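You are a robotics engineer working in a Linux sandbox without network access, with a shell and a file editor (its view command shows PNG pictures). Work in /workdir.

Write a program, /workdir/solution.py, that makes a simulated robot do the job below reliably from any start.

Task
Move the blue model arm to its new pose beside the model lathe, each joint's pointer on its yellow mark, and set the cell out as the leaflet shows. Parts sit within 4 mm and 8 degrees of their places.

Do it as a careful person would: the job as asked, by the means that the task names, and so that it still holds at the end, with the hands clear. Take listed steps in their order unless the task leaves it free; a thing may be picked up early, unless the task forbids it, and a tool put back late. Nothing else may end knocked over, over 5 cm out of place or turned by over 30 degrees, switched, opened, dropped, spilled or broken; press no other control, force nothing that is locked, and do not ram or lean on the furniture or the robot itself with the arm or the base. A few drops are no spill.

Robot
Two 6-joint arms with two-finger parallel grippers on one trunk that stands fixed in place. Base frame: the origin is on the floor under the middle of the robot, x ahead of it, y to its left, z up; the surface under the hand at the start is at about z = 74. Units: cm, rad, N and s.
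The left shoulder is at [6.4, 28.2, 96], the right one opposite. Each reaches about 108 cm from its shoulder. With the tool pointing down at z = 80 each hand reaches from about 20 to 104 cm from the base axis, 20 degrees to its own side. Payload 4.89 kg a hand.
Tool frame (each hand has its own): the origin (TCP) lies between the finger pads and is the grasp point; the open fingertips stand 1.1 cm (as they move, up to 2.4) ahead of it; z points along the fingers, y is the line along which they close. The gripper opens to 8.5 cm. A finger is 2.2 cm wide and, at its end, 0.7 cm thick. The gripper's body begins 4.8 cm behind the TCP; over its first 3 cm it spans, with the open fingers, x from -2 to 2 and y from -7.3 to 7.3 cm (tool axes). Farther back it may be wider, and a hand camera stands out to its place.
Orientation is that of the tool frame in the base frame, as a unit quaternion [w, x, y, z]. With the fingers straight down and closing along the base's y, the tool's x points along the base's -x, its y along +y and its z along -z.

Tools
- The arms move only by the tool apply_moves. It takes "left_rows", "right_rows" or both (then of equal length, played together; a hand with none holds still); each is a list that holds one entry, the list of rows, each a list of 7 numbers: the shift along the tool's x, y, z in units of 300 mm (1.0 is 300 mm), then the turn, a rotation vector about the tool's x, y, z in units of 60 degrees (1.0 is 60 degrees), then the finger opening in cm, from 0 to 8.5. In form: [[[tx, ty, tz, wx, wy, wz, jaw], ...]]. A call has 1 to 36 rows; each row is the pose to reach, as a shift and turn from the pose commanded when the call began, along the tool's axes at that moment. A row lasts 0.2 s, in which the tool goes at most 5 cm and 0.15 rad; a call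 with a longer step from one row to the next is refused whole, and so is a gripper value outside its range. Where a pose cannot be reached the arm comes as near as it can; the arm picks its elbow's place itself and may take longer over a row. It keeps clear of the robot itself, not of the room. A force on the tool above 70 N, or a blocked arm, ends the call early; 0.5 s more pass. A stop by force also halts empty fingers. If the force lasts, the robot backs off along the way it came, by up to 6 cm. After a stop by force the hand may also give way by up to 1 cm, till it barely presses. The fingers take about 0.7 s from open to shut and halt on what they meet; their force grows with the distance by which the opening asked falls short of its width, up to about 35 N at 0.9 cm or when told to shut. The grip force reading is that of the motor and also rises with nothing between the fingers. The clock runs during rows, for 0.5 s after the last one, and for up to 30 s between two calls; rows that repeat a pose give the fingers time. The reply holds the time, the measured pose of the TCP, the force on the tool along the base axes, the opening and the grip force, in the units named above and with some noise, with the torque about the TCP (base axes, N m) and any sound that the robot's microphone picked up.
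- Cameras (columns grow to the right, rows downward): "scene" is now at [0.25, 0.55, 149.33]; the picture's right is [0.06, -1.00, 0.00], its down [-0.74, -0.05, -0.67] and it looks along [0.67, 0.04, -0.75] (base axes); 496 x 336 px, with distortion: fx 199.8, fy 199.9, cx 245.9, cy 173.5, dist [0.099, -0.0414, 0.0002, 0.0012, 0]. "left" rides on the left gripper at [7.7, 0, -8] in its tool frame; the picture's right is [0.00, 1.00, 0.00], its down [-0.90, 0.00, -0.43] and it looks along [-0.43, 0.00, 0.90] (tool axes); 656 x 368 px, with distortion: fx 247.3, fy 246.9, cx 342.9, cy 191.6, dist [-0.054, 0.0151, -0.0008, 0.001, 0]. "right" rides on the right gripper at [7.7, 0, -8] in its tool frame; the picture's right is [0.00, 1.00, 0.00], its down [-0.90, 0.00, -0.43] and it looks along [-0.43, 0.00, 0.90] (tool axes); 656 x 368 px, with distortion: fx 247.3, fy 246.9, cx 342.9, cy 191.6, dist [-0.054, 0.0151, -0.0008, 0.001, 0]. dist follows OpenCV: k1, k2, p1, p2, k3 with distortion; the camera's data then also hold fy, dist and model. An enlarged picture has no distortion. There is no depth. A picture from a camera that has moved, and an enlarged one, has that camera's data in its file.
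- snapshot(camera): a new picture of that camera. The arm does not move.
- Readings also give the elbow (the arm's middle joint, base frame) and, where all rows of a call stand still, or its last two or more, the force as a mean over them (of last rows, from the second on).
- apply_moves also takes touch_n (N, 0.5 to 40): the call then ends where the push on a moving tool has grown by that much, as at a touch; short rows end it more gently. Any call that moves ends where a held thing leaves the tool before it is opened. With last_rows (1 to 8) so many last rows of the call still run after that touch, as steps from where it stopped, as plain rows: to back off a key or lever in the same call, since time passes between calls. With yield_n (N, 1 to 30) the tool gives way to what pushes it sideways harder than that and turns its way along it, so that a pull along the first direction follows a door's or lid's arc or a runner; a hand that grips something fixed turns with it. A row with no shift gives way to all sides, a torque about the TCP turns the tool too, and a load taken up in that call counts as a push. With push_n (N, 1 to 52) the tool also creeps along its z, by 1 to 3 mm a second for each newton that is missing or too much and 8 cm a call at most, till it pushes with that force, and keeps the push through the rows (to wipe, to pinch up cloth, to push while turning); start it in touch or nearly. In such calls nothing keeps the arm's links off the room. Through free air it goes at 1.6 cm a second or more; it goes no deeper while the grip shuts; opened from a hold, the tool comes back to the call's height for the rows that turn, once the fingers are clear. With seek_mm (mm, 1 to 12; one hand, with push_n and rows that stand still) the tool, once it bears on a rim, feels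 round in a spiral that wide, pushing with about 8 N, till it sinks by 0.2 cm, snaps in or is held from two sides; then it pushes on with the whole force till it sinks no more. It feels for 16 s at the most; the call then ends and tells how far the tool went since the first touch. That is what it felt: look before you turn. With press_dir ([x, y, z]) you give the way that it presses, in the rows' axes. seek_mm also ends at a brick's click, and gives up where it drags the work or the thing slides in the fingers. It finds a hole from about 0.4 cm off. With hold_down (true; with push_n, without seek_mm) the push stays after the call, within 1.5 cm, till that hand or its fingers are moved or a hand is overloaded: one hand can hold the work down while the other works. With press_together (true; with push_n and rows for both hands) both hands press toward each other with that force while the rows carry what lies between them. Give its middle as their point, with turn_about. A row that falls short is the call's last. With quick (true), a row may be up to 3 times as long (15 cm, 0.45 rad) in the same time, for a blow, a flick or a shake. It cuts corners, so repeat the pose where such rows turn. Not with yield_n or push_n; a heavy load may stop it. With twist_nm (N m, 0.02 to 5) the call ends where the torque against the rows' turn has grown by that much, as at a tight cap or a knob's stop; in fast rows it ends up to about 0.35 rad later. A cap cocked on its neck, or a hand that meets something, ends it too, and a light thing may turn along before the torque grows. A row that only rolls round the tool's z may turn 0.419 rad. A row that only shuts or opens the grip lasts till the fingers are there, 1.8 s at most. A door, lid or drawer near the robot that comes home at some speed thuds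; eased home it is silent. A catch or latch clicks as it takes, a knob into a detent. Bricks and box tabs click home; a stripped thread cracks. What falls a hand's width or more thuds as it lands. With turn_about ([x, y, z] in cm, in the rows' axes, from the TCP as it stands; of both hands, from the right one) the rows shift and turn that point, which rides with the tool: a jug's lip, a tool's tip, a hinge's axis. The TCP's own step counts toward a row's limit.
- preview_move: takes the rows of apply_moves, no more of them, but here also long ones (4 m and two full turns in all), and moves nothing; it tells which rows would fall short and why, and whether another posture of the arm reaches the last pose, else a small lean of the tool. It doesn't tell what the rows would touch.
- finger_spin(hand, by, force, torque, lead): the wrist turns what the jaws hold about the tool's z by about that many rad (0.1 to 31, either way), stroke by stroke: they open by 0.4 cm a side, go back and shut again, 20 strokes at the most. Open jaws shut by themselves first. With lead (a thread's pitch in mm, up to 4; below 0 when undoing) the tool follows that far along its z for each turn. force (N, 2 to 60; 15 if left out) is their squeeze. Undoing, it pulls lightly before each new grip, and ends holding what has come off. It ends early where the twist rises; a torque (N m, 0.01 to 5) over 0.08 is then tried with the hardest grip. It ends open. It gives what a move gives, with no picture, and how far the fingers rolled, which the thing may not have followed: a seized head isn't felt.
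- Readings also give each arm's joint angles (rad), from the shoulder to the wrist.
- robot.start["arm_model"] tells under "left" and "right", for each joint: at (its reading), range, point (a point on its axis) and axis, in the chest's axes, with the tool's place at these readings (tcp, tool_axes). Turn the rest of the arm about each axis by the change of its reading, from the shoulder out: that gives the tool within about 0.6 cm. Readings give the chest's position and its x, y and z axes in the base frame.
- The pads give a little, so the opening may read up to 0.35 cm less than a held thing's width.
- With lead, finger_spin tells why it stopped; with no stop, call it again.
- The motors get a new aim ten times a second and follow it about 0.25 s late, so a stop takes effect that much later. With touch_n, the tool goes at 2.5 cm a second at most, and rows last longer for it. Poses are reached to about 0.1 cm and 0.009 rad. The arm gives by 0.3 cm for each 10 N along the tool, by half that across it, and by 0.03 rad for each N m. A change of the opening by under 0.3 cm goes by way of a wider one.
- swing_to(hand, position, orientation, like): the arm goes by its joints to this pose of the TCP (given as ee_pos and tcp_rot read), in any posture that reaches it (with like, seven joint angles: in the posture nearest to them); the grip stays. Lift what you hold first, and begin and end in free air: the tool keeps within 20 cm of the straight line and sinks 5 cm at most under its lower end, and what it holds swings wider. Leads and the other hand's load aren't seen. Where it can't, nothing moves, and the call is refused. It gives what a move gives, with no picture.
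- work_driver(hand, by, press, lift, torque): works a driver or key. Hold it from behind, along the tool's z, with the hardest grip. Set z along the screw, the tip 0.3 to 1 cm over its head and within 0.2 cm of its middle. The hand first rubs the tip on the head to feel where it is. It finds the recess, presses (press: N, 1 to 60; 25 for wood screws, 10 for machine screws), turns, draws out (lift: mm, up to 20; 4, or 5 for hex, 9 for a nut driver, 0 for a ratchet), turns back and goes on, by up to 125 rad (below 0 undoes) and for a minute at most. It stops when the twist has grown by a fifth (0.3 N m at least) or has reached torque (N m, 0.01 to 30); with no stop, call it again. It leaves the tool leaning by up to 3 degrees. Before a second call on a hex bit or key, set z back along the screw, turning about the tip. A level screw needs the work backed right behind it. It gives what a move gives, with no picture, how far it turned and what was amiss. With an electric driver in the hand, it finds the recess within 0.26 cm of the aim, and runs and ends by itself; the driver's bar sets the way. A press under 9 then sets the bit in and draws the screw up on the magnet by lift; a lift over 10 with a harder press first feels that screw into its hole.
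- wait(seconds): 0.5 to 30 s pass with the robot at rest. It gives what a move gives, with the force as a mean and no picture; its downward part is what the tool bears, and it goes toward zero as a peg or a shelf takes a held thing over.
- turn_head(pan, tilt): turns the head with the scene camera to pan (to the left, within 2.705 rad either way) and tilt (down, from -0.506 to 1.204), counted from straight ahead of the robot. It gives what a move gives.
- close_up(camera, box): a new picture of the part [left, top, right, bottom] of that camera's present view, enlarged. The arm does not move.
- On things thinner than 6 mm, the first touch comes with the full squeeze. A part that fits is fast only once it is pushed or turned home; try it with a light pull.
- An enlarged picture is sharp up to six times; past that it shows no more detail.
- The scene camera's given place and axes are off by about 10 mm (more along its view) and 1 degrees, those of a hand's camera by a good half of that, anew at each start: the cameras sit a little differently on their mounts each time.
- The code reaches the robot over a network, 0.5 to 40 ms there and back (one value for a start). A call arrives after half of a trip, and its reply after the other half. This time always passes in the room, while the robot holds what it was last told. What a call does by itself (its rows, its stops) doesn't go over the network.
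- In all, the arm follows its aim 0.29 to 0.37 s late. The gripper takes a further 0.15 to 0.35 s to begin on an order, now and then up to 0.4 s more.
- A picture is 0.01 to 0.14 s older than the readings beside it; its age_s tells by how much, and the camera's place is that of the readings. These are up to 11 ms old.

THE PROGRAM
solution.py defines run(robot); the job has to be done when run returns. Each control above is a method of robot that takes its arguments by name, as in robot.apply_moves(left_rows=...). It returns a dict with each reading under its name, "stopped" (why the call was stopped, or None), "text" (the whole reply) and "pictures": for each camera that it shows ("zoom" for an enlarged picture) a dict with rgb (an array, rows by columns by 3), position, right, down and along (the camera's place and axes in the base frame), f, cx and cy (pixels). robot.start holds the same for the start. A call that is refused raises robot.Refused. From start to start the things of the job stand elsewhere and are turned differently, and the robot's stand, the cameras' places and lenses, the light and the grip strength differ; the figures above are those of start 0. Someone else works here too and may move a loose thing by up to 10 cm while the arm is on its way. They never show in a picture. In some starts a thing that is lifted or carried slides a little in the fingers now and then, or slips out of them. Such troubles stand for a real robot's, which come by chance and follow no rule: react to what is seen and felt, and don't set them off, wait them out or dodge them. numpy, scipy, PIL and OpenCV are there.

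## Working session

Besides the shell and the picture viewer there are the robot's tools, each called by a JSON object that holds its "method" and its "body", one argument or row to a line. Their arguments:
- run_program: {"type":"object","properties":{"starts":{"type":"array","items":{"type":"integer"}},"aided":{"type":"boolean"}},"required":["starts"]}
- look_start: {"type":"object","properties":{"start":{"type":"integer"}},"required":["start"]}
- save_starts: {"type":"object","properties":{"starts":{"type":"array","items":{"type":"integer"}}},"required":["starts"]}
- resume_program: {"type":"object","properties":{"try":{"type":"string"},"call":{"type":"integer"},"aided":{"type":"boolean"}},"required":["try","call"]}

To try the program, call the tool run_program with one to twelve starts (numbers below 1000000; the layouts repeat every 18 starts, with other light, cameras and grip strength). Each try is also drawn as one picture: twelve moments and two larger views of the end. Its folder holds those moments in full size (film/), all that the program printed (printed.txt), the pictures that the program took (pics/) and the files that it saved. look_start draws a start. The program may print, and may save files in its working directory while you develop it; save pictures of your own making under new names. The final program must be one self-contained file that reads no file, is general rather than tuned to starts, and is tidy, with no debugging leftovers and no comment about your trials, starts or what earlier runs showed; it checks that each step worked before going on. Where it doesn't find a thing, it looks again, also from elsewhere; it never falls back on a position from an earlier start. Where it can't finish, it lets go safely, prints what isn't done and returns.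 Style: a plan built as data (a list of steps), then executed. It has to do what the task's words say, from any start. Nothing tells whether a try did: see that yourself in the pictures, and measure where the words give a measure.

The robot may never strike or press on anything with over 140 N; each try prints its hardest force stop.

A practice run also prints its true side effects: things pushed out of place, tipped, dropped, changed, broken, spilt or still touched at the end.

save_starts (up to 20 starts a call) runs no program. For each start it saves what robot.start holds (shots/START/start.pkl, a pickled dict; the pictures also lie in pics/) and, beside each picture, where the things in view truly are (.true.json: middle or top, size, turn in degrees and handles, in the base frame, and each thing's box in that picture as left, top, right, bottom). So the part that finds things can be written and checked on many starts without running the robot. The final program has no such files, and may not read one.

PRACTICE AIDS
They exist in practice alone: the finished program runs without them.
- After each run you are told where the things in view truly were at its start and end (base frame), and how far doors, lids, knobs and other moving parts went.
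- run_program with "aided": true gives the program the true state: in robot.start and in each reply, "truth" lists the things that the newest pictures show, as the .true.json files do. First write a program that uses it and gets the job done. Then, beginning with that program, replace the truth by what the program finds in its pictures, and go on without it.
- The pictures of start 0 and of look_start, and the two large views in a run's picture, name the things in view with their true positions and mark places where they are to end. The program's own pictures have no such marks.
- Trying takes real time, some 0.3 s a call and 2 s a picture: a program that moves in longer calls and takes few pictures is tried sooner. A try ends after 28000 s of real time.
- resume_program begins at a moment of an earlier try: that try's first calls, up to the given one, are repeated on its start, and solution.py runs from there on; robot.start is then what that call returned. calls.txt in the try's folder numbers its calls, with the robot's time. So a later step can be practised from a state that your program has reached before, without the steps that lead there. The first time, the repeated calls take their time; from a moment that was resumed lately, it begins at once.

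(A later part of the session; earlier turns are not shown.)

```bash
cd /workdir; cat dev/p9*.py
```

```text
# ---------------------------------------------------------------- gripping and carrying

@dataclass(eq=False)
class Carry:
    name: str
    hand: Hand
    grasp: Grasp
    goal: np.ndarray
    cost: float


def back_off(thing, grasp, tool=None):
    """The pose from which the open hand slides along its fingers to a grasp, and can rise clear of the thing."""
    tool = thing.tool(grasp) if tool is None else tool
    balls = gripper_balls(grasp.opening)
    rising = (carry(tool, balls[:, :3]) + grid([0], [0], range(0, 20, 2))[:, None]).reshape(-1, 3)
    for distance in range(3, 20):
        if thing.body.clearance(rising - distance * tool[:3, 2], np.resize(balls[:, 3], len(rising)), ROOMY).min() > 2:
            break
    return tool @ shift(z=-distance)


def access(cell, hand, thing, grasp, others):
    """How much room the open hand has as it slides to a grasp."""
    tool = thing.tool(grasp)
    if ease(hand.side, tool[None])[0] < 4:
        return -np.inf
    tools = stations(straight(hand.side, back_off(thing, grasp), tool))
    far = [other for other in others if other.model is not LATHE]
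    return cell.clearance(hand, tools, grasp.opening, far, near=[thing, cell.fixed[0]]).min()


def room_for(thing, others):
    skin = thing.skin(1.0)
    return min(other.body.clearance(skin, np.zeros(len(skin)), 10).min() for other in others)


def lifted(cell, thing, tool):
    """The tool pose at which a thing is held clear of what it stands on, and of the pegs there."""
    pegged = thing.pose[2, 3] > BOARD_HEIGHT + 2 or room_for(thing, [cell.pegs]) < 0.5
    return shift(z=SKIM + PEG_HEIGHT * pegged) @ tool


def best_carry(cell, name, thing, goals, others):
    """The roomiest and lowest way in which one hand takes a thing to one of the goals, or None."""
    ends = [replace(thing, pose=goal) for goal in goals]
    ends = [end for end in ends
            if room_for(end, [one for one in others if one.body.high[2] > end.pose[2, 3] + PEG_HEIGHT + 0.2]) > TIGHT]
    options = []
    for hand, grasp in itertools.product(cell.hands, thing.model.grasps if ends else ()):
        first = access(cell, hand, thing, grasp, others)
        for end in ends if first > TIGHT else ():
            room = min(first, access(cell, hand, end, grasp, others))
            if room > TIGHT:
                tools = np.array([thing.tool(grasp), end.tool(grasp)])
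                merit = room + grasp.merit + min(20, *ease(hand.side, tools)) / 20 - 0.4 * cell.tried[hand, grasp]
                length = norm(np.diff(coordinates(hand.side, tools), axis=0)[0] * STRIDE)
                options.append((length / 25 - merit, merit, hand, grasp, end))
    best = None
    for least, merit, hand, grasp, end in sorted(options, key=lambda option: option[0])[:6]:
        if best and best.cost < least + 1.5:
            break
        start, goal = (lifted(cell, one, one.tool(grasp)) for one in (thing, end))
        cost = cell.route(hand, start, goal, grasp.width, others, carry(inverse(thing.tool(grasp)), thing.skin(1.5)))[1]
        if cost / 50 - merit < (best.cost if best else np.inf) and all(
                cell.route(hand, hand.rest, back_off(one, grasp), grasp.opening, others + [one])[0] for one in (thing, end)):
            best = Carry(name, hand, grasp, end.pose, cost / 50 - merit)
    return best


def resting_places(cell, thing, others, toward):
    """Poses in which a thing can stand free of everything, those that make the shortest way to a point first."""
    spots = np.vstack([cell.spots([PARKED[0], -1], [PARKED[1], -2]),
                       cell.spots([-45, -37, -29, 29, 37, 45], range(-14, 20, 8))])
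    detours = norm(spots - thing.pose[:3, 3]) + norm(spots - toward)
    for spot in spots[np.argsort(detours)]:
        for yaw in sorted(range(0, 360 // thing.model.same, 90), key=lambda yaw: abs(wrap(yaw))):
            there = replace(thing, pose=shift(*spot) @ turn("z", heading(cell.board) + yaw))
            if room_for(there, others) > 3 and room_for(there, [cell.pegs]) > 1.5:
                yield there


def next_carry(cell, name, place):
    """The next carry toward a part's place: straight there, a part that is in the way, or to the other hand."""
    thing, others = cell.parts[name], cell.standing(name)
    goals = [cell.board @ shift(*place) @ way for way in same_ways(thing.model)]
    direct = best_carry(cell, name, thing, goals, others)
    if direct:
        return direct
    for blocker in cell.parts.keys() - cell.seated.keys() - {name}:
        rest = cell.standing(name, blocker)
        if best_carry(cell, name, thing, goals, rest):
            moved = cell.parts[blocker]
            for there in itertools.islice(resting_places(cell, moved, rest + [thing], moved.pose[:3, 3]), 30):
                aside = best_carry(cell, blocker, moved, [there.pose], rest + [thing])
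                if aside and best_carry(cell, name, thing, goals, rest + [there]):
                    return aside
    for there in itertools.islice(resting_places(cell, thing, others, goals[0][:3, 3]), 40):
        first = best_carry(cell, name, thing, [there.pose], others)
        if first and best_carry(cell, name, there, goals, others):
            return first
    return None


def grip(cell, hand, name, grasp, slack):
    """Close the hand on a part, looking on the way and before closing that it is still there."""
    def glance(limit):
        before = cell.parts[name]
        seen = track(cell, hand, name, before, slack)
        if not seen:
            lose(cell, name, f"the pictures do not show the {name} where it was")
        cell.parts[name] = seen
        distance, angle = apart(before.tool(grasp), seen.tool(grasp))
        if distance > limit or angle > 10 * limit:
            cell.doubtful.add(name)
            raise Trouble(f"the {name} stands {distance:.1f} cm and {angle:.0f} degrees from where it was seen")

    cell.checked = False
    hand.set_fingers(grasp.opening)
    if not cell.travel(hand, back_off(cell.parts[name], grasp)):
        raise Trouble(f"the {hand.side} hand has no way to the {name}")
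    glance(1.0)
    hand.way_out = back_off(cell.parts[name], grasp)
    hand.go(hand.way_out)
    hand.go(cell.parts[name].tool(grasp), touch_n=12)
    glance(0.5)
    hand.grasp, hand.holds = grasp, name
    hand.squeeze(grasp.width)
    if not hand.pinches or abs(hand.gap - grasp.width) > 0.4:
        lose(cell, name, f"the fingers closed to {hand.gap:.1f} cm on the {name}, which is {grasp.width} cm wide")


def release(cell, hand):
    """Open the fingers and draw them back, clear of what they held."""
    part, grasp = cell.parts[hand.holds], hand.grasp
    hand.way_out = back_off(part, grasp, hand.aim)
    hand.holds = hand.load = None
    hand.set_fingers(grasp.opening)
    hand.go(hand.way_out)
    hand.way_out = None


def follow_load(cell, hand, thorough):
    """See how the part lies in the fingers now, and tell whether it has slid; mostly it does so along their pads."""
    name, wider = hand.holds, hand.gap - hand.grasp.width
    held = cell.parts[name] = replace(cell.parts[name], pose=hand.pose @ hand.load)
    slack = [0.4, 0.05, 0.6, 0.4, 5, 0.6] if wider < 0.15 else [0.6, 0.3, 0.8, 3, 8, 4]
    seen = hand.pinches and track(cell, hand, name, replace(held, pivot=inverse(hand.load)), slack, thorough)
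    if not seen:
        lose(cell, name, f"the {name} is no longer in the fingers as it was; they are {hand.gap:.1f} cm apart")
    slid = not within(held.pose, seen.pose, 0.35, 2.0)
    if slid or thorough:
        cell.parts[name], hand.load = replace(held, pose=seen.pose), inverse(hand.pose) @ seen.pose
    return slid


def carry_over(cell, hand, goal):
    """Take the part to just over its goal in short legs, looking at it after each; tell whether there was a way."""
    for _ in range(6):
        part = cell.parts[hand.holds]
        over = lifted(cell, replace(part, pose=goal), goal @ inverse(hand.load))
        corners, _ = cell.route(hand, hand.aim, over, hand.gap, cell.standing(hand.holds),
                                carry(inverse(hand.pose), part.skin(1.5)))
        legs = [leg for one, other in zip([hand.aim, *corners], corners)
                for leg in stations(straight(hand.side, one, other), (5.5, 35))[1:]]
        for leg in legs:
            hand.go(leg, pace=CARRYING)
            if follow_load(cell, hand, leg is legs[-1]):
                break
        else:
            return bool(legs)
    raise Trouble(f"the {hand.holds} keeps sliding in the fingers")


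def set_down(cell, hand, goal):
    """Lower the part to its goal, and feel for the pegs if it comes to rest short of it."""
    tool = goal @ inverse(hand.load)
    hand.go(shift(z=hand.aim[2, 3] - tool[2, 3]) @ tool)
    hand.glide(straight(hand.side, hand.aim, shift(z=-0.3) @ tool), GENTLE, touch_n=8)
    if hand.pose[2, 3] - tool[2, 3] > 0.3:
        down = (hand.aim[:3, :3].T @ [0, 0, -1]).tolist()
        hand.send([hand.aim] * 5, push_n=10, seek_mm=4, press_dir=down)
    cell.parts[hand.holds] = replace(cell.parts[hand.holds], pose=hand.pose @ hand.load)


def perform(cell, job):
    name, hand = job.name, job.hand
    cell.tried[hand, job.grasp] += 1
    cell.park(cell.other(hand))
    level = lean(cell.parts[name].pose) < 1
    grip(cell, hand, name, job.grasp, [0.5, 0.5, 0, 0, 0, 3] if level else [0.5, 0.5, 0.2, 2, 2, 3])
    review(cell, name)
    part = track(cell, hand, name, cell.parts[name], [0.3, 0.3, 0, 0, 0, 3]) or cell.parts[name]
    cell.parts[name], hand.load, hand.way_out = part, inverse(hand.pose) @ part.pose, None
    hand.go(lifted(cell, part, hand.aim))
    follow_load(cell, hand, True)
    goal = job.goal
    refuges = resting_places(cell, part, cell.standing(name), goal[:3, 3])
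    while not carry_over(cell, hand, goal):
        goal = next((there.pose for there in refuges), None)
        if goal is None:
            raise Trouble(f"there is no clear way for the {name} as it lies in the fingers")
    set_down(cell, hand, goal)
    release(cell, hand)
    examine(cell, hand, name)


def set_out(cell, model, place):
    """Make one carry toward getting a part of this kind onto its pegs."""
    cell.park(*cell.hands)
    review(cell)
    names = [name for name in PARTS if PARTS[name] is model and name not in cell.seated]
    for name in sorted(names, key=lambda name: apart(cell.parts[name].pose, cell.board @ shift(*place))[0]):
        if name in cell.doubtful or within(cell.parts[name].pose, cell.board @ shift(*place), 0.6, 181):
            examine(cell, cell.nearer(cell.parts[name].pose[:3, 3]), name)
            cell.park(*cell.hands)
        if name in cell.seated:
            return None
        job = next_carry(cell, name, place)
        if job:
            return perform(cell, job)
    raise Trouble(f"neither hand has a clear way to take the {model.name} to its place")


def let_go(cell):
    """Put down what is held, and bring both hands clear."""
    for hand in sorted(cell.hands, key=lambda hand: hand.grasp in BASE_GRASPS):
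        if hand.load is not None:
            name = hand.holds
            if hand.pinches:
                hand.glide(straight(hand.side, hand.aim, shift(z=BOARD_HEIGHT - 1.7 - (hand.aim @ hand.load)[2, 3])
                                    @ hand.aim), GENTLE, touch_n=6)
            cell.parts[name] = replace(cell.parts[name], pose=hand.pose @ hand.load)
            cell.missing.add(name)
        if hand.holds:
            release(cell, hand)
        elif hand.way_out is not None:
            hand.go(hand.way_out)
            hand.way_out = None


# ---------------------------------------------------------------- the model arm's joints

ON_MARK = 4.0       # how many degrees a pointer may stand off its mark


def read_marks(cell):
    """Read where the yellow mark stands on each of the arm's dials."""
    hand = cell.hands[1]
    cell.park(cell.other(hand))
    arm, others = cell.parts["arm"], cell.standing("arm")
    for azimuth, elevation in ((0, 25), (-90, 55), (180, 60), (90, 55), (-130, 60), (130, 60), (25, 35), (-25, 35)):
        view = len(cell.marks) < len(JOINTS) and cell.look(hand, arm.skin(2), azimuth, elevation, 28)
        if view:
            seen = fit(arm, [view], others, [0.2, 0.2, 0.1, 0, 0, 0, 1, 2, 2, 4], [0.4, 0.25, 0.15])[0]
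            for joint in set(range(len(JOINTS))) - cell.marks.keys():
                dial = cell.shoot(cell.cameras[hand], dial_ring(seen, joint, range(0, 360, 30)))
                mark = read_dial(seen, joint, dial, others) if dial else None
                cell.marks.update({} if mark is None else {joint: mark})
    if len(cell.marks) < len(JOINTS):
        raise Trouble("not every dial shows its yellow mark")


def steady_base(cell):
    """Hold the arm's base with one hand, so that it stays on its pegs; the other hand is returned."""
    for hand in cell.hands:
        if hand.holds:
            return cell.other(hand)
    hand = cell.hands[0]
    cell.park(cell.other(hand))
    rooms = [access(cell, hand, cell.parts["arm"], grasp, cell.standing("arm", "plinth")) for grasp in BASE_GRASPS]
    room, grasp = max(zip(rooms, BASE_GRASPS), key=lambda option: option[0] + option[1].merit * (option[0] > TIGHT))
    if room < TIGHT:
        raise Trouble("the hand has no room to hold the arm's base")
    grip(cell, hand, "arm", grasp, [0.2, 0.2, 0.1])
    return cell.other(hand)


def between(path, pitch):
    """Joint angles all along a path, at most pitch apart."""
    return np.vstack([np.linspace(one, other, 2 + int(np.abs(other - one).max() / pitch))
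                      for one, other in zip(path, path[1:])])


def joint_path(cell, goal):
    """Joint angles that take the arm to a goal clear of everything, with its shoulder raised if need be."""
    arm, others = cell.parts["arm"], cell.standing("arm", "plinth")
    paths = [[arm.angles, goal]]
    for lift, short in itertools.product((30, 45), (10, 7, 0)):
        early = goal - [short * np.sign(goal[0] - arm.angles[0]), 0, 0, 0]
        paths.append([arm.angles, np.r_[arm.angles[0], goal[1] - lift, goal[2:]], early - [0, lift, 0, 0], early, goal])
    wanted = min(0.9, room_for(arm, others) - 0.1)
    for path in paths:
        if all(room_for(replace(arm, angles=angles), others) > wanted for angles in between(path, 5)):
            return path
    return None


def best_lead(cell, hand, grasps, path):
    """The roomiest of the grasps by which a hand can lead the arm along a path, or None."""
    others = cell.standing("arm")
    arms = [replace(cell.parts["arm"], angles=angles) for angles in between(path, 8)]
    options = []
    for grasp in grasps:
        tools = np.array([arm.tool(grasp) for arm in arms])
        room = min(access(cell, hand, arms[0], grasp, others), access(cell, hand, arms[-1], grasp, others),
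                   cell.clearance(hand, tools, grasp.width, others).min())
        if room > TIGHT:
            options.append((room + grasp.merit, grasp))
    return max(options, key=lambda option: option[0])[1] if options else None


def turn_joints(cell, joints):
    """Make one stroke toward getting these joints onto their marks, and measure what it did."""
    hand = steady_base(cell)
    angles, marks = cell.parts["arm"].angles, np.array([cell.marks[joint] for joint in range(len(JOINTS))])
    wrist = joints == [3]
    led = np.isin(range(len(JOINTS)), joints)
    path = joint_path(cell, np.where(led, marks, angles)) or joint_path(cell, np.r_[marks[:3], angles[3]])
    if not path:
        raise Trouble("the arm cannot get to its marks without touching something")
    grasp = best_lead(cell, hand, HAND_GRASPS if wrist else FOREARM_GRASPS, path)
    while not grasp and len(path) == 2 and np.abs(path[1] - path[0]).max() > 20:
        path[1] = (path[0] + path[1]) / 2
        grasp = best_lead(cell, hand, HAND_GRASPS if wrist else FOREARM_GRASPS, path)
    if not grasp:
        raise Trouble("the hand has no room to move the arm")
    grip(cell, hand, "arm", grasp, [0.15, 0.15, 0.1, 0, 0, 0, 1, 1, 1, 3])
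    lead(cell, hand, path[1:], np.array([0, 0, 0, 1]) if wrist else np.array([1, 1, 1, 0]))
    release(cell, hand)
    examine(cell, hand, "arm")


def lead(cell, hand, path, free):
    """Move the gripped link so that the free joints go through the angles of a path."""
    arm, link = cell.parts["arm"], hand.grasp.link
    on_link = inverse(arm.links[link]) @ hand.aim
    for corner in path:
        start, step = cell.parts["arm"].angles, free * (corner - cell.parts["arm"].angles)

        def way(parts):
            return np.array([arm.pose @ arm_links(start + part * step)[link] @ on_link for part in parts])

        reached = hand.glide(way, GENTLE, touch_n=40)
        parts = np.linspace(0, 1, 50)
        part = 1 if reached else parts[np.argmin([sum(apart(pose, hand.pose)) for pose in way(parts)])]
        cell.parts["arm"] = replace(arm, angles=start + part * step)
        if not reached:
            cell.doubtful.add("arm")
            raise Trouble(f"the arm's joints would not go on; the hand felt {norm(hand.force):.0f} N")


def on_marks(cell, joints):
    return all(joint in cell.marks and abs(cell.parts["arm"].angles[joint] - cell.marks[joint]) < ON_MARK
               for joint in joints)


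def free_base(cell):
    let_go(cell)
    cell.park(cell.hands[0])
    examine(cell, cell.hands[1], "arm")


def check_all(cell):
    """Look at the parts once more, and leave the hands at rest; the arm sits right only if the plinth does."""
    for name in sorted(PARTS.keys() - {"plinth"}, key=lambda name: cell.parts[name].pose[1, 3]):
        hand = cell.nearer(cell.parts[name].pose[:3, 3])
        cell.park(cell.other(hand))
        examine(cell, hand, name)
    cell.park(*cell.hands)
    cell.checked = True


# ---------------------------------------------------------------- the plan

@dataclass(eq=False)
class Step:
    aim: str
    done: callable      # tells from what has been seen whether the aim is reached
    act: callable       # one go at it
    goes: int = 6       # how many goes in a row it gets


def seating(aim, model, index=0):
    place = model.places[index]
    return Step(aim, lambda cell: place in cell.seated.values(), lambda cell: set_out(cell, model, place), 8)


def turning(aim, *joints):
    return Step(aim, lambda cell: on_marks(cell, joints), lambda cell: turn_joints(cell, list(joints)), 8)


PLAN = [
    Step("find the board", lambda cell: cell.calibrated, survey, 3),
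    Step("find the parts", lambda cell: not cell.missing, find_missing, 3),
    seating("set the plinth on its pegs", PLINTH),
    seating("set the arm on the plinth", ARM),
    Step("read the yellow marks", lambda cell: len(cell.marks) == len(JOINTS), read_marks, 3),
    turning("turn the shoulder and the elbow to their marks", 1, 2),
    turning("turn the wrist to its mark", 3),
    turning("swing the arm to the lathe", 0, 1, 2),
    Step("let go of the arm", lambda cell: not any(hand.holds for hand in cell.hands), free_base),
    seating("set the station on its pegs", STATION),
    seating("set the drill on its pegs", DRILL),
    seating("set the magazine on its pegs", MAGAZINE),
    seating("set the right fence on its pegs", FENCE, 0),
    seating("set the left fence on its pegs", FENCE, 1),
    Step("look the cell over", lambda cell: cell.checked, check_all, 3),
]


def attempt(cell, aim, act):
    try:
        act(cell)
    except Trouble as trouble:
        print(f"{aim}: {trouble}")
        return False
    return True


def stand_clear(cell):
    let_go(cell)
    cell.park(*cell.hands)


def run(robot):
    cell = Cell(robot)
    goes = Counter()
    for _ in range(6 * len(PLAN)):
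        step = next((step for step in PLAN if not step.done(cell)), None)
        if not step or goes[step] == step.goes:
            break
        if not attempt(cell, step.aim, step.act):
            any(attempt(cell, "let go", let_go) for _ in range(3))
        goes[step] = 0 if step.done(cell) else goes[step] + 1
    any(attempt(cell, "stand clear", stand_clear) for _ in range(3))
    left = [step.aim for step in PLAN if not step.done(cell)]
    print("Not done: " + "; ".join(left) if left else "The cell is set out.")
```

```bash
cd /workdir; cat dev/p5*.py dev/p6*.py
```

```text
# ---------------------------------------------------------------- pictures

LATTICE, FAR = 3, 200.0     # the pitch in pixels of the rays cast through a picture, and their depth


def pose_of_picture(picture):
    pose = shift(*picture["position"])
    axes = np.column_stack([picture["right"], picture["down"], picture["along"]])
    pose[:3, :3] = Rotation.from_matrix(axes).as_matrix()
    return pose


def sample(image, pixels):
    """The image's values at pixels given in an array of rows by columns by 2."""
    return cv2.remap(image, pixels.astype(np.float32), None, cv2.INTER_LINEAR, borderMode=cv2.BORDER_REPLICATE)


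def in_sight(eye, points, balls, others):
    """Which of the points have neither one of the balls nor one of the other things between them and the eye."""
    middles, radii = balls[0] - eye, balls[1]
    outside = norm(middles) > radii + 1
    middles, radii, rays = middles[outside], radii[outside], points - eye
    along, length = rays @ middles.T, dot(rays, rays)[:, None]
    nearest = (along / length).clip(0, 1)
    free = (dot(middles, middles) - 2 * nearest * along + nearest ** 2 * length > radii ** 2).all(1)
    for other in others:
        free[free] = ~other.body.hides(eye, points[free], 0.15)
    return free


class Camera:
    """A camera, with what is learnt of it: how it truly sits on its mount, and how it sees the board's grey."""

    def __init__(self, link, name, hand=None):
        picture = link.robot.start["pictures"][name]
        self.link, self.name, self.hand = link, name, hand
        self.focal, self.centre = picture["f"], np.array([picture["cx"], picture["cy"]])
        self.size = np.array(picture["rgb"].shape[1::-1])
        self.seat = (inverse(hand.pose) if hand else np.eye(4)) @ pose_of_picture(picture)
        self.mount = np.eye(4)
        self.white = np.zeros(3)

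    @property
    def pose(self):
        return (self.hand.pose if self.hand else np.eye(4)) @ self.seat @ self.mount

    def viewpoint(self, target, azimuth, elevation, distance):
        """The tool pose from which the camera sees the target clear of the fingers."""
        sight = shift(*target) @ turn("z", azimuth + 90) @ turn("x", 90 + elevation) @ shift(z=-distance)
        return sight @ turn("x", -10) @ inverse(self.seat @ self.mount)

    def shoot(self, points, balls):
        """An enlarged picture of the points, or None if they are out of view."""
        seen = carry(inverse(self.pose), points)
        pixels = self.focal * seen[:, :2] / np.maximum(seen[:, 2:], 1) + self.centre
        low, high = pixels.min(0).clip(0, self.size), pixels.max(0).clip(0, self.size)
        if (high - low).min() < 4:
            return None
        half = np.clip(0.52 * (high - low), self.size[1] / 10, self.size / 2)
        middle = np.clip((low + high) / 2, half, self.size - half)
        frame = np.round(np.r_[middle - half, middle + half]).astype(int).tolist()
        return View(self, self.link.call("close_up", camera=self.name, box=frame)["pictures"]["zoom"], balls)


class View:
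    """A picture without distortion, and the balls that enclosed the robot when it was taken."""

    def __init__(self, camera, picture, balls):
        self.camera, self.balls = camera, balls
        self.given = pose_of_picture(picture)
        if camera.hand:     # the hand's reading tells the camera's place better than the picture does
            self.given[:3, 3] = camera.hand.pose[:3, 3] - self.given[:3, :3] @ inverse(camera.seat)[:3, 3]
        self.focal, self.centre = picture["f"], np.array([picture["cx"], picture["cy"]])
        self.size = np.array(picture["rgb"].shape[1::-1])
        self.tone = cv2.GaussianBlur(np.log(picture["rgb"].astype(np.float32) + 20), (0, 0), 0.6)

    @property
    def pose(self):
        return self.given @ self.camera.mount

    @property
    def eye(self):
        return self.pose[:3, 3]

    @cached_property
    def lattice(self):
        """The far ends of rays all over the picture, and which of them pass the robot."""
        pixels = grid(*[np.arange(0, size, LATTICE) for size in self.size[::-1]])[:, ::-1]
        ends = carry(self.pose, FAR * np.c_[(pixels - self.centre) / self.focal, np.ones(len(pixels))])
        return ends, self.shows(ends)

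    def project(self, seen):
        """The pixels of points given in the camera's frame."""
        return self.focal * seen[..., :2] / np.maximum(seen[..., 2:], 1e-3) + self.centre

    def pixels(self, points):
        return self.project(carry(inverse(self.pose), points))

    def shows(self, points, others=()):
        """Which of the points are in the picture, with neither the robot nor other things before them."""
        pixels = self.pixels(points)
        return ((pixels > 3) & (pixels < self.size - 4)).all(-1) & in_sight(self.eye, points, self.balls, others)

    def crossings(self, pixels, across, scale, reach, ink):
        """Where edges, or inked lines, cross each pixel's normal: three offsets in cm, and their strengths."""
        pitch = max(0.6 / np.median(scale), reach / 14)
        steps = int(np.ceil(reach / pitch)) + 3
        offsets = np.arange(-steps, steps + 1) * pitch
        line = pixels[:, None] + across[:, None] * np.outer(scale, offsets)[..., None]
        beside = (across[:, ::-1] * [-1, 1] * np.maximum(1.0, 0.05 * scale)[:, None])[:, None]
        profile = sum(sample(self.tone, line + k * beside) for k in range(-2, 3)) / 5
        if ink:
            grey, gap = profile.mean(2), min(max(2, round(0.1 / pitch)), steps - 2)
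            rises = np.array([np.roll(grey, gap, 1), np.roll(grey, -gap, 1)]) - grey
            response = np.where(rises.min(0) > 0.01, rises.mean(0), 0)
        else:
            gap = 2
            response = norm(sum(np.roll(profile, k, 1) / k for k in (-2, -1, 1, 2))) / 2.6
        before, after = np.roll(response, 1, 1), np.roll(response, -1, 1)
        peak = (response > before) & (response >= after) & (response > 0.025)
        peak[:, :gap + 1] = peak[:, -gap - 1:] = False
        exact = offsets + pitch * (after - before) / np.maximum(2 * (2 * response - before - after), 1e-6)
        best = np.argsort(-response * peak, 1)[:, :3]
        strength = np.take_along_axis(response * peak, best, 1)
        return np.take_along_axis(exact, best, 1), strength / (strength + (0.04 if ink else 0.1))


# ---------------------------------------------------------------- fitting models to pictures

def printed_lines():
    """Points on the outlines printed on the board, and points a little further on."""
    lines = []
    for model in FLAT_ON_BOARD:
        for place in model.places:
            outline = box("dark", model.foot[0] + 0.155, model.foot[1] + 0.155, 1e-3, shift(*place))
            lines.append(outline.edges(None, 0.3)[::2])
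    angles = spread(0, 2 * np.pi, 0.1)[:, None] + [0, 0.003]
    lines.append(np.stack([np.cos(angles), np.sin(angles), 0 * angles], -1) * PARKED_RADIUS + [*PARKED, 0])
    return np.vstack(lines)


def visible_marks(thing, view, others, ink):
    """The marks that the view should show, in the frames of their links, and those links."""
    if ink:
        sets = [(printed_lines(), 0)]
    else:
        pitch = np.clip(thing.body.radius / 16, 0.25, 0.8)
        sets = [(solid.edges(carry(inverse(thing.links[solid.link]), [view.eye])[0], pitch), solid.link)
                for solid in thing.model.solids if solid.fine < view.focal / norm(thing.body.middle - view.eye)]
    marks = np.vstack([pairs for pairs, _ in sets])
    links = np.concatenate([np.full(len(pairs), link) for pairs, link in sets])
    points = carry(thing.links[links], marks)[:, 0]
    shown = view.shows(points, others) & ~thing.body.hides(view.eye, points, -0.03)
    return marks[shown], links[shown]


def fit(thing, views, others, slack, reaches, cameras=(), ink=False):
    """Move a thing till its edges lie on those in the views; also the mounts of the cameras named.

    slack tells how far off its shift (three numbers), its turn (three) and its joints (four) may be.
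    The result is the thing and, for each view and link, the number of marks looked for and the number found.
    """
    slack = np.r_[thing.freedom(slack), np.tile([1.0] * 3 + [0.8] * 3, len(cameras))]
    free = np.flatnonzero(slack)
    mounts = [camera.mount for camera in cameras]

    def posed(x):
        for i, camera in enumerate(cameras):
            camera.mount = mounts[i] @ nudge(x[10 + 6 * i:])
        return thing.varied(x)

    x, counts = np.zeros(len(slack)), np.zeros((len(views), len(thing.links), 2))
    for reach in reaches:
        trial = posed(x)
        sought = [visible_marks(trial, view, others, ink) for view in views]
        seen = []
        for step in [0, *np.eye(len(x))[free] * 1e-3]:
            links = posed(x + step).links
            seen.append([carry((inverse(view.pose) @ links)[on], marks) for view, (marks, on) in zip(views, sought)])
        found = []
        for i, view in enumerate(views):
            pixels = np.array([view.project(state[i]) for state in seen])
            distance, way = norm(seen[0][i][:, 0]), pixels[0, :, 1] - pixels[0, :, 0]
            clear = norm(way) * distance > 0.0025 * view.focal
            if clear.any():
                pixels, distance, way = pixels[:, clear, 0], distance[clear], way[clear]
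                across, scale = way[:, ::-1] * [-1, 1] / norm(way)[:, None], view.focal / distance
                found.append((dot(pixels[1:] - pixels[0], across).T / scale[:, None] / 1e-3,
                              *view.crossings(pixels[0], across, scale, reach, ink), distance,
                              np.c_[np.full(len(way), i), sought[i][1][clear]]))
        if not found:
            return posed(x), counts
        slopes, offsets, strengths, distance, owner = map(np.concatenate, zip(*found))
        step = np.zeros(len(free))
        for width in reach * np.geomspace(0.7, 0.2, 8):
            pull = strengths * np.exp(-0.5 * ((offsets - (slopes @ step)[:, None]) / width) ** 2)
            aim = dot(pull, offsets) / np.maximum(pull.sum(1), 1e-9)
            weight = pull.sum(1).clip(max=1) / (0.06 + 0.003 * distance) ** 2
            step = np.linalg.solve(slopes.T * weight @ slopes + np.diag(slack[free] ** -2),
                                   slopes.T @ (weight * aim) - x[free] / slack[free] ** 2)
        x[free] += step
    miss = np.abs(offsets - (slopes @ step)[:, None])
    met = ((miss < 0.05 + 0.001 * distance[:, None]) & (strengths > 0.25)).any(1)
    np.add.at(counts, tuple(owner.T), np.c_[np.ones(len(met)), met])
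    return posed(x), counts


def support(counts):
    """The part of the marks looked for that was found; it is less if they were few, or if a link lacks its own."""
    sought, found = counts.sum(0).T
    return min(found.sum() / max(sought.sum(), 40), 0.25 + np.min((found + 8) / (sought + 8)))


def spot_board(view):
    """The board's rough pose: where a rectangle of its size is paler within than the brown table without."""
    rim = [([x, -15, 0], [0, 1, 0]) for x in spread(-20, 20, 3)]
    rim += [([22 * side, y, 0], [-side, 0, 0]) for side in (-1, 1) for y in spread(-14, 7, 3)]
    pairs = np.array([[np.add(point, np.multiply(inward, sign * depth)) for sign in (1, -1)]
                      for point, inward in rim for depth in (1, 2.5, 4)]).reshape(-1, 3)
    middles = grid(np.arange(45, 95), np.arange(-30, 31), [BOARD_HEIGHT])
    pale = view.tone @ np.float32([-1, 0, 1.6])
    best = (-np.inf, None)
    for yaw in range(-126, -53, 3):
        values = sample(pale, view.pixels(middles[:, None] + carry(turn("z", yaw), pairs)))
        contrast = (values[:, ::2] - values[:, 1::2]).clip(-0.4, 0.4).mean(1)
        if contrast.max() > best[0]:
            best = (contrast.max(), shift(*middles[contrast.argmax()]) @ turn("z", yaw))
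    return best[1]


# ---------------------------------------------------------------- finding things by their colours

# A tone's three shades: how much redder than blue, less green than both, and brighter it is than the board.
SHADES = np.float32([[1, 0, -1], [0.5, -1, 0.5], [1 / 3, 1 / 3, 1 / 3]]).T
COLOURS = {     # the shades of each colour, and how far they stray
    "table": ((0.30, 0.035, -0.50), (0.06, 0.025, 0.22)),
    "board": ((0.00, 0.00, -0.05), (0.03, 0.015, 0.17)),
    "light": ((0.03, 0.00, -0.25), (0.06, 0.02, 0.35)),
    "grey": ((-0.03, 0.01, -0.55), (0.06, 0.02, 0.33)),
    "dark": ((-0.12, 0.04, -0.85), (0.09, 0.03, 0.33)),
    "blue": ((-0.72, 0.08, -0.75), (0.25, 0.05, 0.36)),
    "yellow": ((1.05, -0.33, -0.45), (0.35, 0.17, 0.36)),
}


def palette(model):
    return [list(COLOURS).index(solid.colour) for solid in model.solids]


class Sight:
    """How strongly each pixel of a view speaks for each colour, against what is known to lie there."""

    def __init__(self, view, ground, others):
        self.view = view
        shades = (view.tone[::LATTICE, ::LATTICE] - view.camera.white) @ SHADES
        likely = np.array([np.log((1 + norm((shades - mean) / stray) ** 2 / 4) ** -3 / np.prod(stray))
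                           for mean, stray in COLOURS.values()])
        ends, free = view.lattice
        parts = np.array([thing.body.reached(view.eye, ends) for thing in (*ground, *others)])
        parts = parts.reshape(-1, *shades.shape[:2])
        backdrop = likely[:5].max(0)
        for thing, here in zip((*ground, *others), (parts == parts.min(0)) & (parts < 1)):
            known = likely[:, here][palette(thing.model)].max(0)
            backdrop[here] = known if thing in ground else np.maximum(known, backdrop[here])
        self.odds = (likely - backdrop).clip(-2, 2)
        self.depth = np.pad((FAR * parts.min(0).clip(max=1) + 1)[1:-1, 1:-1], 1) * free.reshape(backdrop.shape)

    def at(self, seen, colours):
        """The odds for these colours at points in the camera's frame, and which of the points show."""
        pixels = (self.view.project(seen) / LATTICE + 0.5).astype(int)
        row, column = pixels[..., 1].clip(0, len(self.depth) - 1), pixels[..., 0].clip(0, len(self.depth[0]) - 1)
        shown = (self.depth[row, column] > seen[..., 2]) & (seen[..., 2] > 1)
        return self.odds[colours, row, column] * shown, shown


def facets(thing, eye):
    """Points evenly spread over what the eye sees of a thing: points, colours, links and the area of each."""
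    body = thing.body
    ticks = spread(-1.1 * body.radius, 1.1 * body.radius, np.clip(body.radius / 11, 0.3, 0.8))
    plane = np.linalg.svd([body.middle - eye])[2][1:]
    rays = body.middle - eye + grid(ticks, ticks) @ turn("z", 27)[:2, :2] @ plane
    parts = body.entries(eye, eye + rays)
    hit = np.isfinite(parts.min(0))
    colours, links = np.array([palette(thing.model), [s.link for s in thing.model.solids]])[:, parts.argmin(0)[hit]]
    return eye + parts.min(0)[hit, None] * rays[hit], colours, links, (ticks[1] - ticks[0]) ** 2


def likeness(thing, sights, variants):
    """For each variant of the thing's link poses, the summed odds for it and the area on which they rest."""
    moves = variants @ np.linalg.inv(thing.links)
    sums = np.zeros((2, len(variants)))
    for sight in sights:
        points, colours, links, area = facets(thing, sight.view.eye)
        for link in np.unique(links):
            seen = carry(inverse(sight.view.pose) @ moves[:, link], points[links == link])
            sums += area * np.sum(sight.at(seen, colours[links == link]), -1)
    return sums


def sweep(thing, sights, spots):
    """The thing standing upright on the best of some spots that lie close together, and the odds for it."""
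    best = (0.0, None)
    colour = palette(thing.model)[0]
    feet = [sight.at(carry(inverse(sight.view.pose), spots + [0, 0, 0.6]), colour)[0] for sight in sights]
    spots = spots[np.sum(feet, 0) > 0]
    if not len(spots):
        return best
    middle = spots.mean(0)
    for yaw in range(0, 360 // thing.model.alike, 15):
        trial = replace(thing, pose=shift(*middle) @ turn("z", yaw))
        variants = np.tile(trial.links, (len(spots), 1, 1, 1))
        variants[:, :, :3, 3] += (spots - middle)[:, None]
        odds = likeness(trial, sights, variants)[0]
        if odds.max() > best[0]:
            best = (odds.max(), replace(thing, pose=variants[odds.argmax(), 0]))
    return best


def polish(thing, sights, slack):
    """Move a thing, by about slack, to where the colours bear it out best."""
    slack = thing.freedom(slack)
    chance = np.random.default_rng(0)
    for scale in np.geomspace(1, 0.2, 6):
        steps = scale * slack * chance.normal(size=(30 * np.count_nonzero(slack), 10))
        odds = likeness(thing, sights, np.array([thing.varied(step).links for step in steps]))[0]
        thing = thing.varied(steps[np.argsort(-odds)[:6]].mean(0))
    return thing


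def bend(arm, joint, views, others):
    """The model arm with a joint where the edges of the limb beyond it are plainly found, even far from where it was."""
    limb = replace(arm, model=replace(ARM, solids=[solid for solid in ARM.solids if solid.link == max(joint + 1, 2)]))
    turning = np.arange(len(JOINTS)) == joint
    best = 0.55
    for angle in sorted(range(-64, 65, 8), key=abs):
        trial, counts = fit(replace(limb, angles=limb.angles + turning * angle), views, others,
                            [0.15, 0.15, 0.1, 0, 0, 0, *(5 * turning)], [0.5, 0.25, 0.12])
        if support(counts) > best + 0.02:
            best, arm = support(counts), replace(arm, angles=trial.angles)
    return arm


def testimony(thing, signs, views, others):
    """For each view and sign, 1 if the sign is there, -1 if it is not, and 0 if its place does not show."""
    points = np.array([carry(thing.links[sign.link], [sign.on, sign.beside]) for sign in signs]).reshape(-1, 3)
    votes = []
    for view in views:
        shown = view.shows(points, others) & ~thing.body.hides(view.eye, points + 0.005 * (view.eye - points), -0.03)
        tones = sample(view.tone, view.pixels(points)[None])[0]
        contrast = dot(tones[::2] - tones[1::2], np.array([sign.differs for sign in signs]))
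        votes.append((contrast - 1).clip(-1, 1) * shown[::2] * shown[1::2])
    return np.array(votes)


def face(thing, views, others):
    """The thing turned as its signs tell, and whether they leave no doubt."""
    model = thing.model
    if model is ARM:
        ways = [thing.varied(np.array([0, 0, 0, 0, 0, 1, -1, 0, 0, 0]) * wrap(DETENT * k)) for k in range(24)]
    else:
        ways = [replace(thing, pose=thing.pose @ turn("z", 360 * k / model.alike))
                for k in range(model.alike // model.same)]
    if len(ways) == 1:
        return thing, True
    votes = np.array([testimony(way, model.signs, views, others).sum() for way in ways])
    plain = votes.max() > 0.5 and votes.max() - np.median(np.sort(votes)[:-1]) > 0.9
    best = 0 if model is ARM and not (plain and votes[0] < -0.5) else votes.argmax()
    return ways[best], plain and votes[best] > 0.5


def dial_ring(arm, joint, angles):
    """The points that a joint's pointer would point at, at these angles, on either side of the arm."""
    links = np.array([arm_links(np.where(np.arange(4) == joint, angle, arm.angles))[joint + 1] for angle in angles])
    return carry(arm.pose @ links, np.multiply(DIALS[joint], [(1, 1, 1), (1, -1, 1)])).reshape(-1, 3)


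def read_dial(arm, joint, view, others):
    """The angle of the detent at which a joint's yellow mark stands, or None if the view does not show it plainly."""
    if joint:
        hub = replace(ARM, solids=[solid for solid in ARM.solids if solid.link == joint][-2:])
        arm = replace(fit(replace(arm, model=hub), [view], others, [0.15] * 3, [0.25, 0.15, 0.1])[0], model=ARM)
    angles = np.arange(-180.0, 180)
    points = dial_ring(arm, joint, angles)
    shown = view.shows(points, others) & ~arm.body.hides(view.eye, points + 0.005 * (view.eye - points), -0.03)
    redness = (sample(view.tone, view.pixels(points)[None])[0] - view.camera.white) @ SHADES[:, 0]
    yellow = (shown & (redness > 0.35)).reshape(-1, 2).any(1)
    if not 6 <= yellow.sum() <= 36:
        return None
    middle = np.exp(1j * np.radians(angles[yellow])).mean()
    angle = np.angle(middle, deg=True)
    detent = DETENT * round(angle / DETENT)
    whole = shown.reshape(-1, 2).any(1)[np.abs(wrap(angles - angle)) < 20].all()
    return detent if whole and abs(middle) > 0.97 and abs(angle - detent) < DETENT / 3 else None
```

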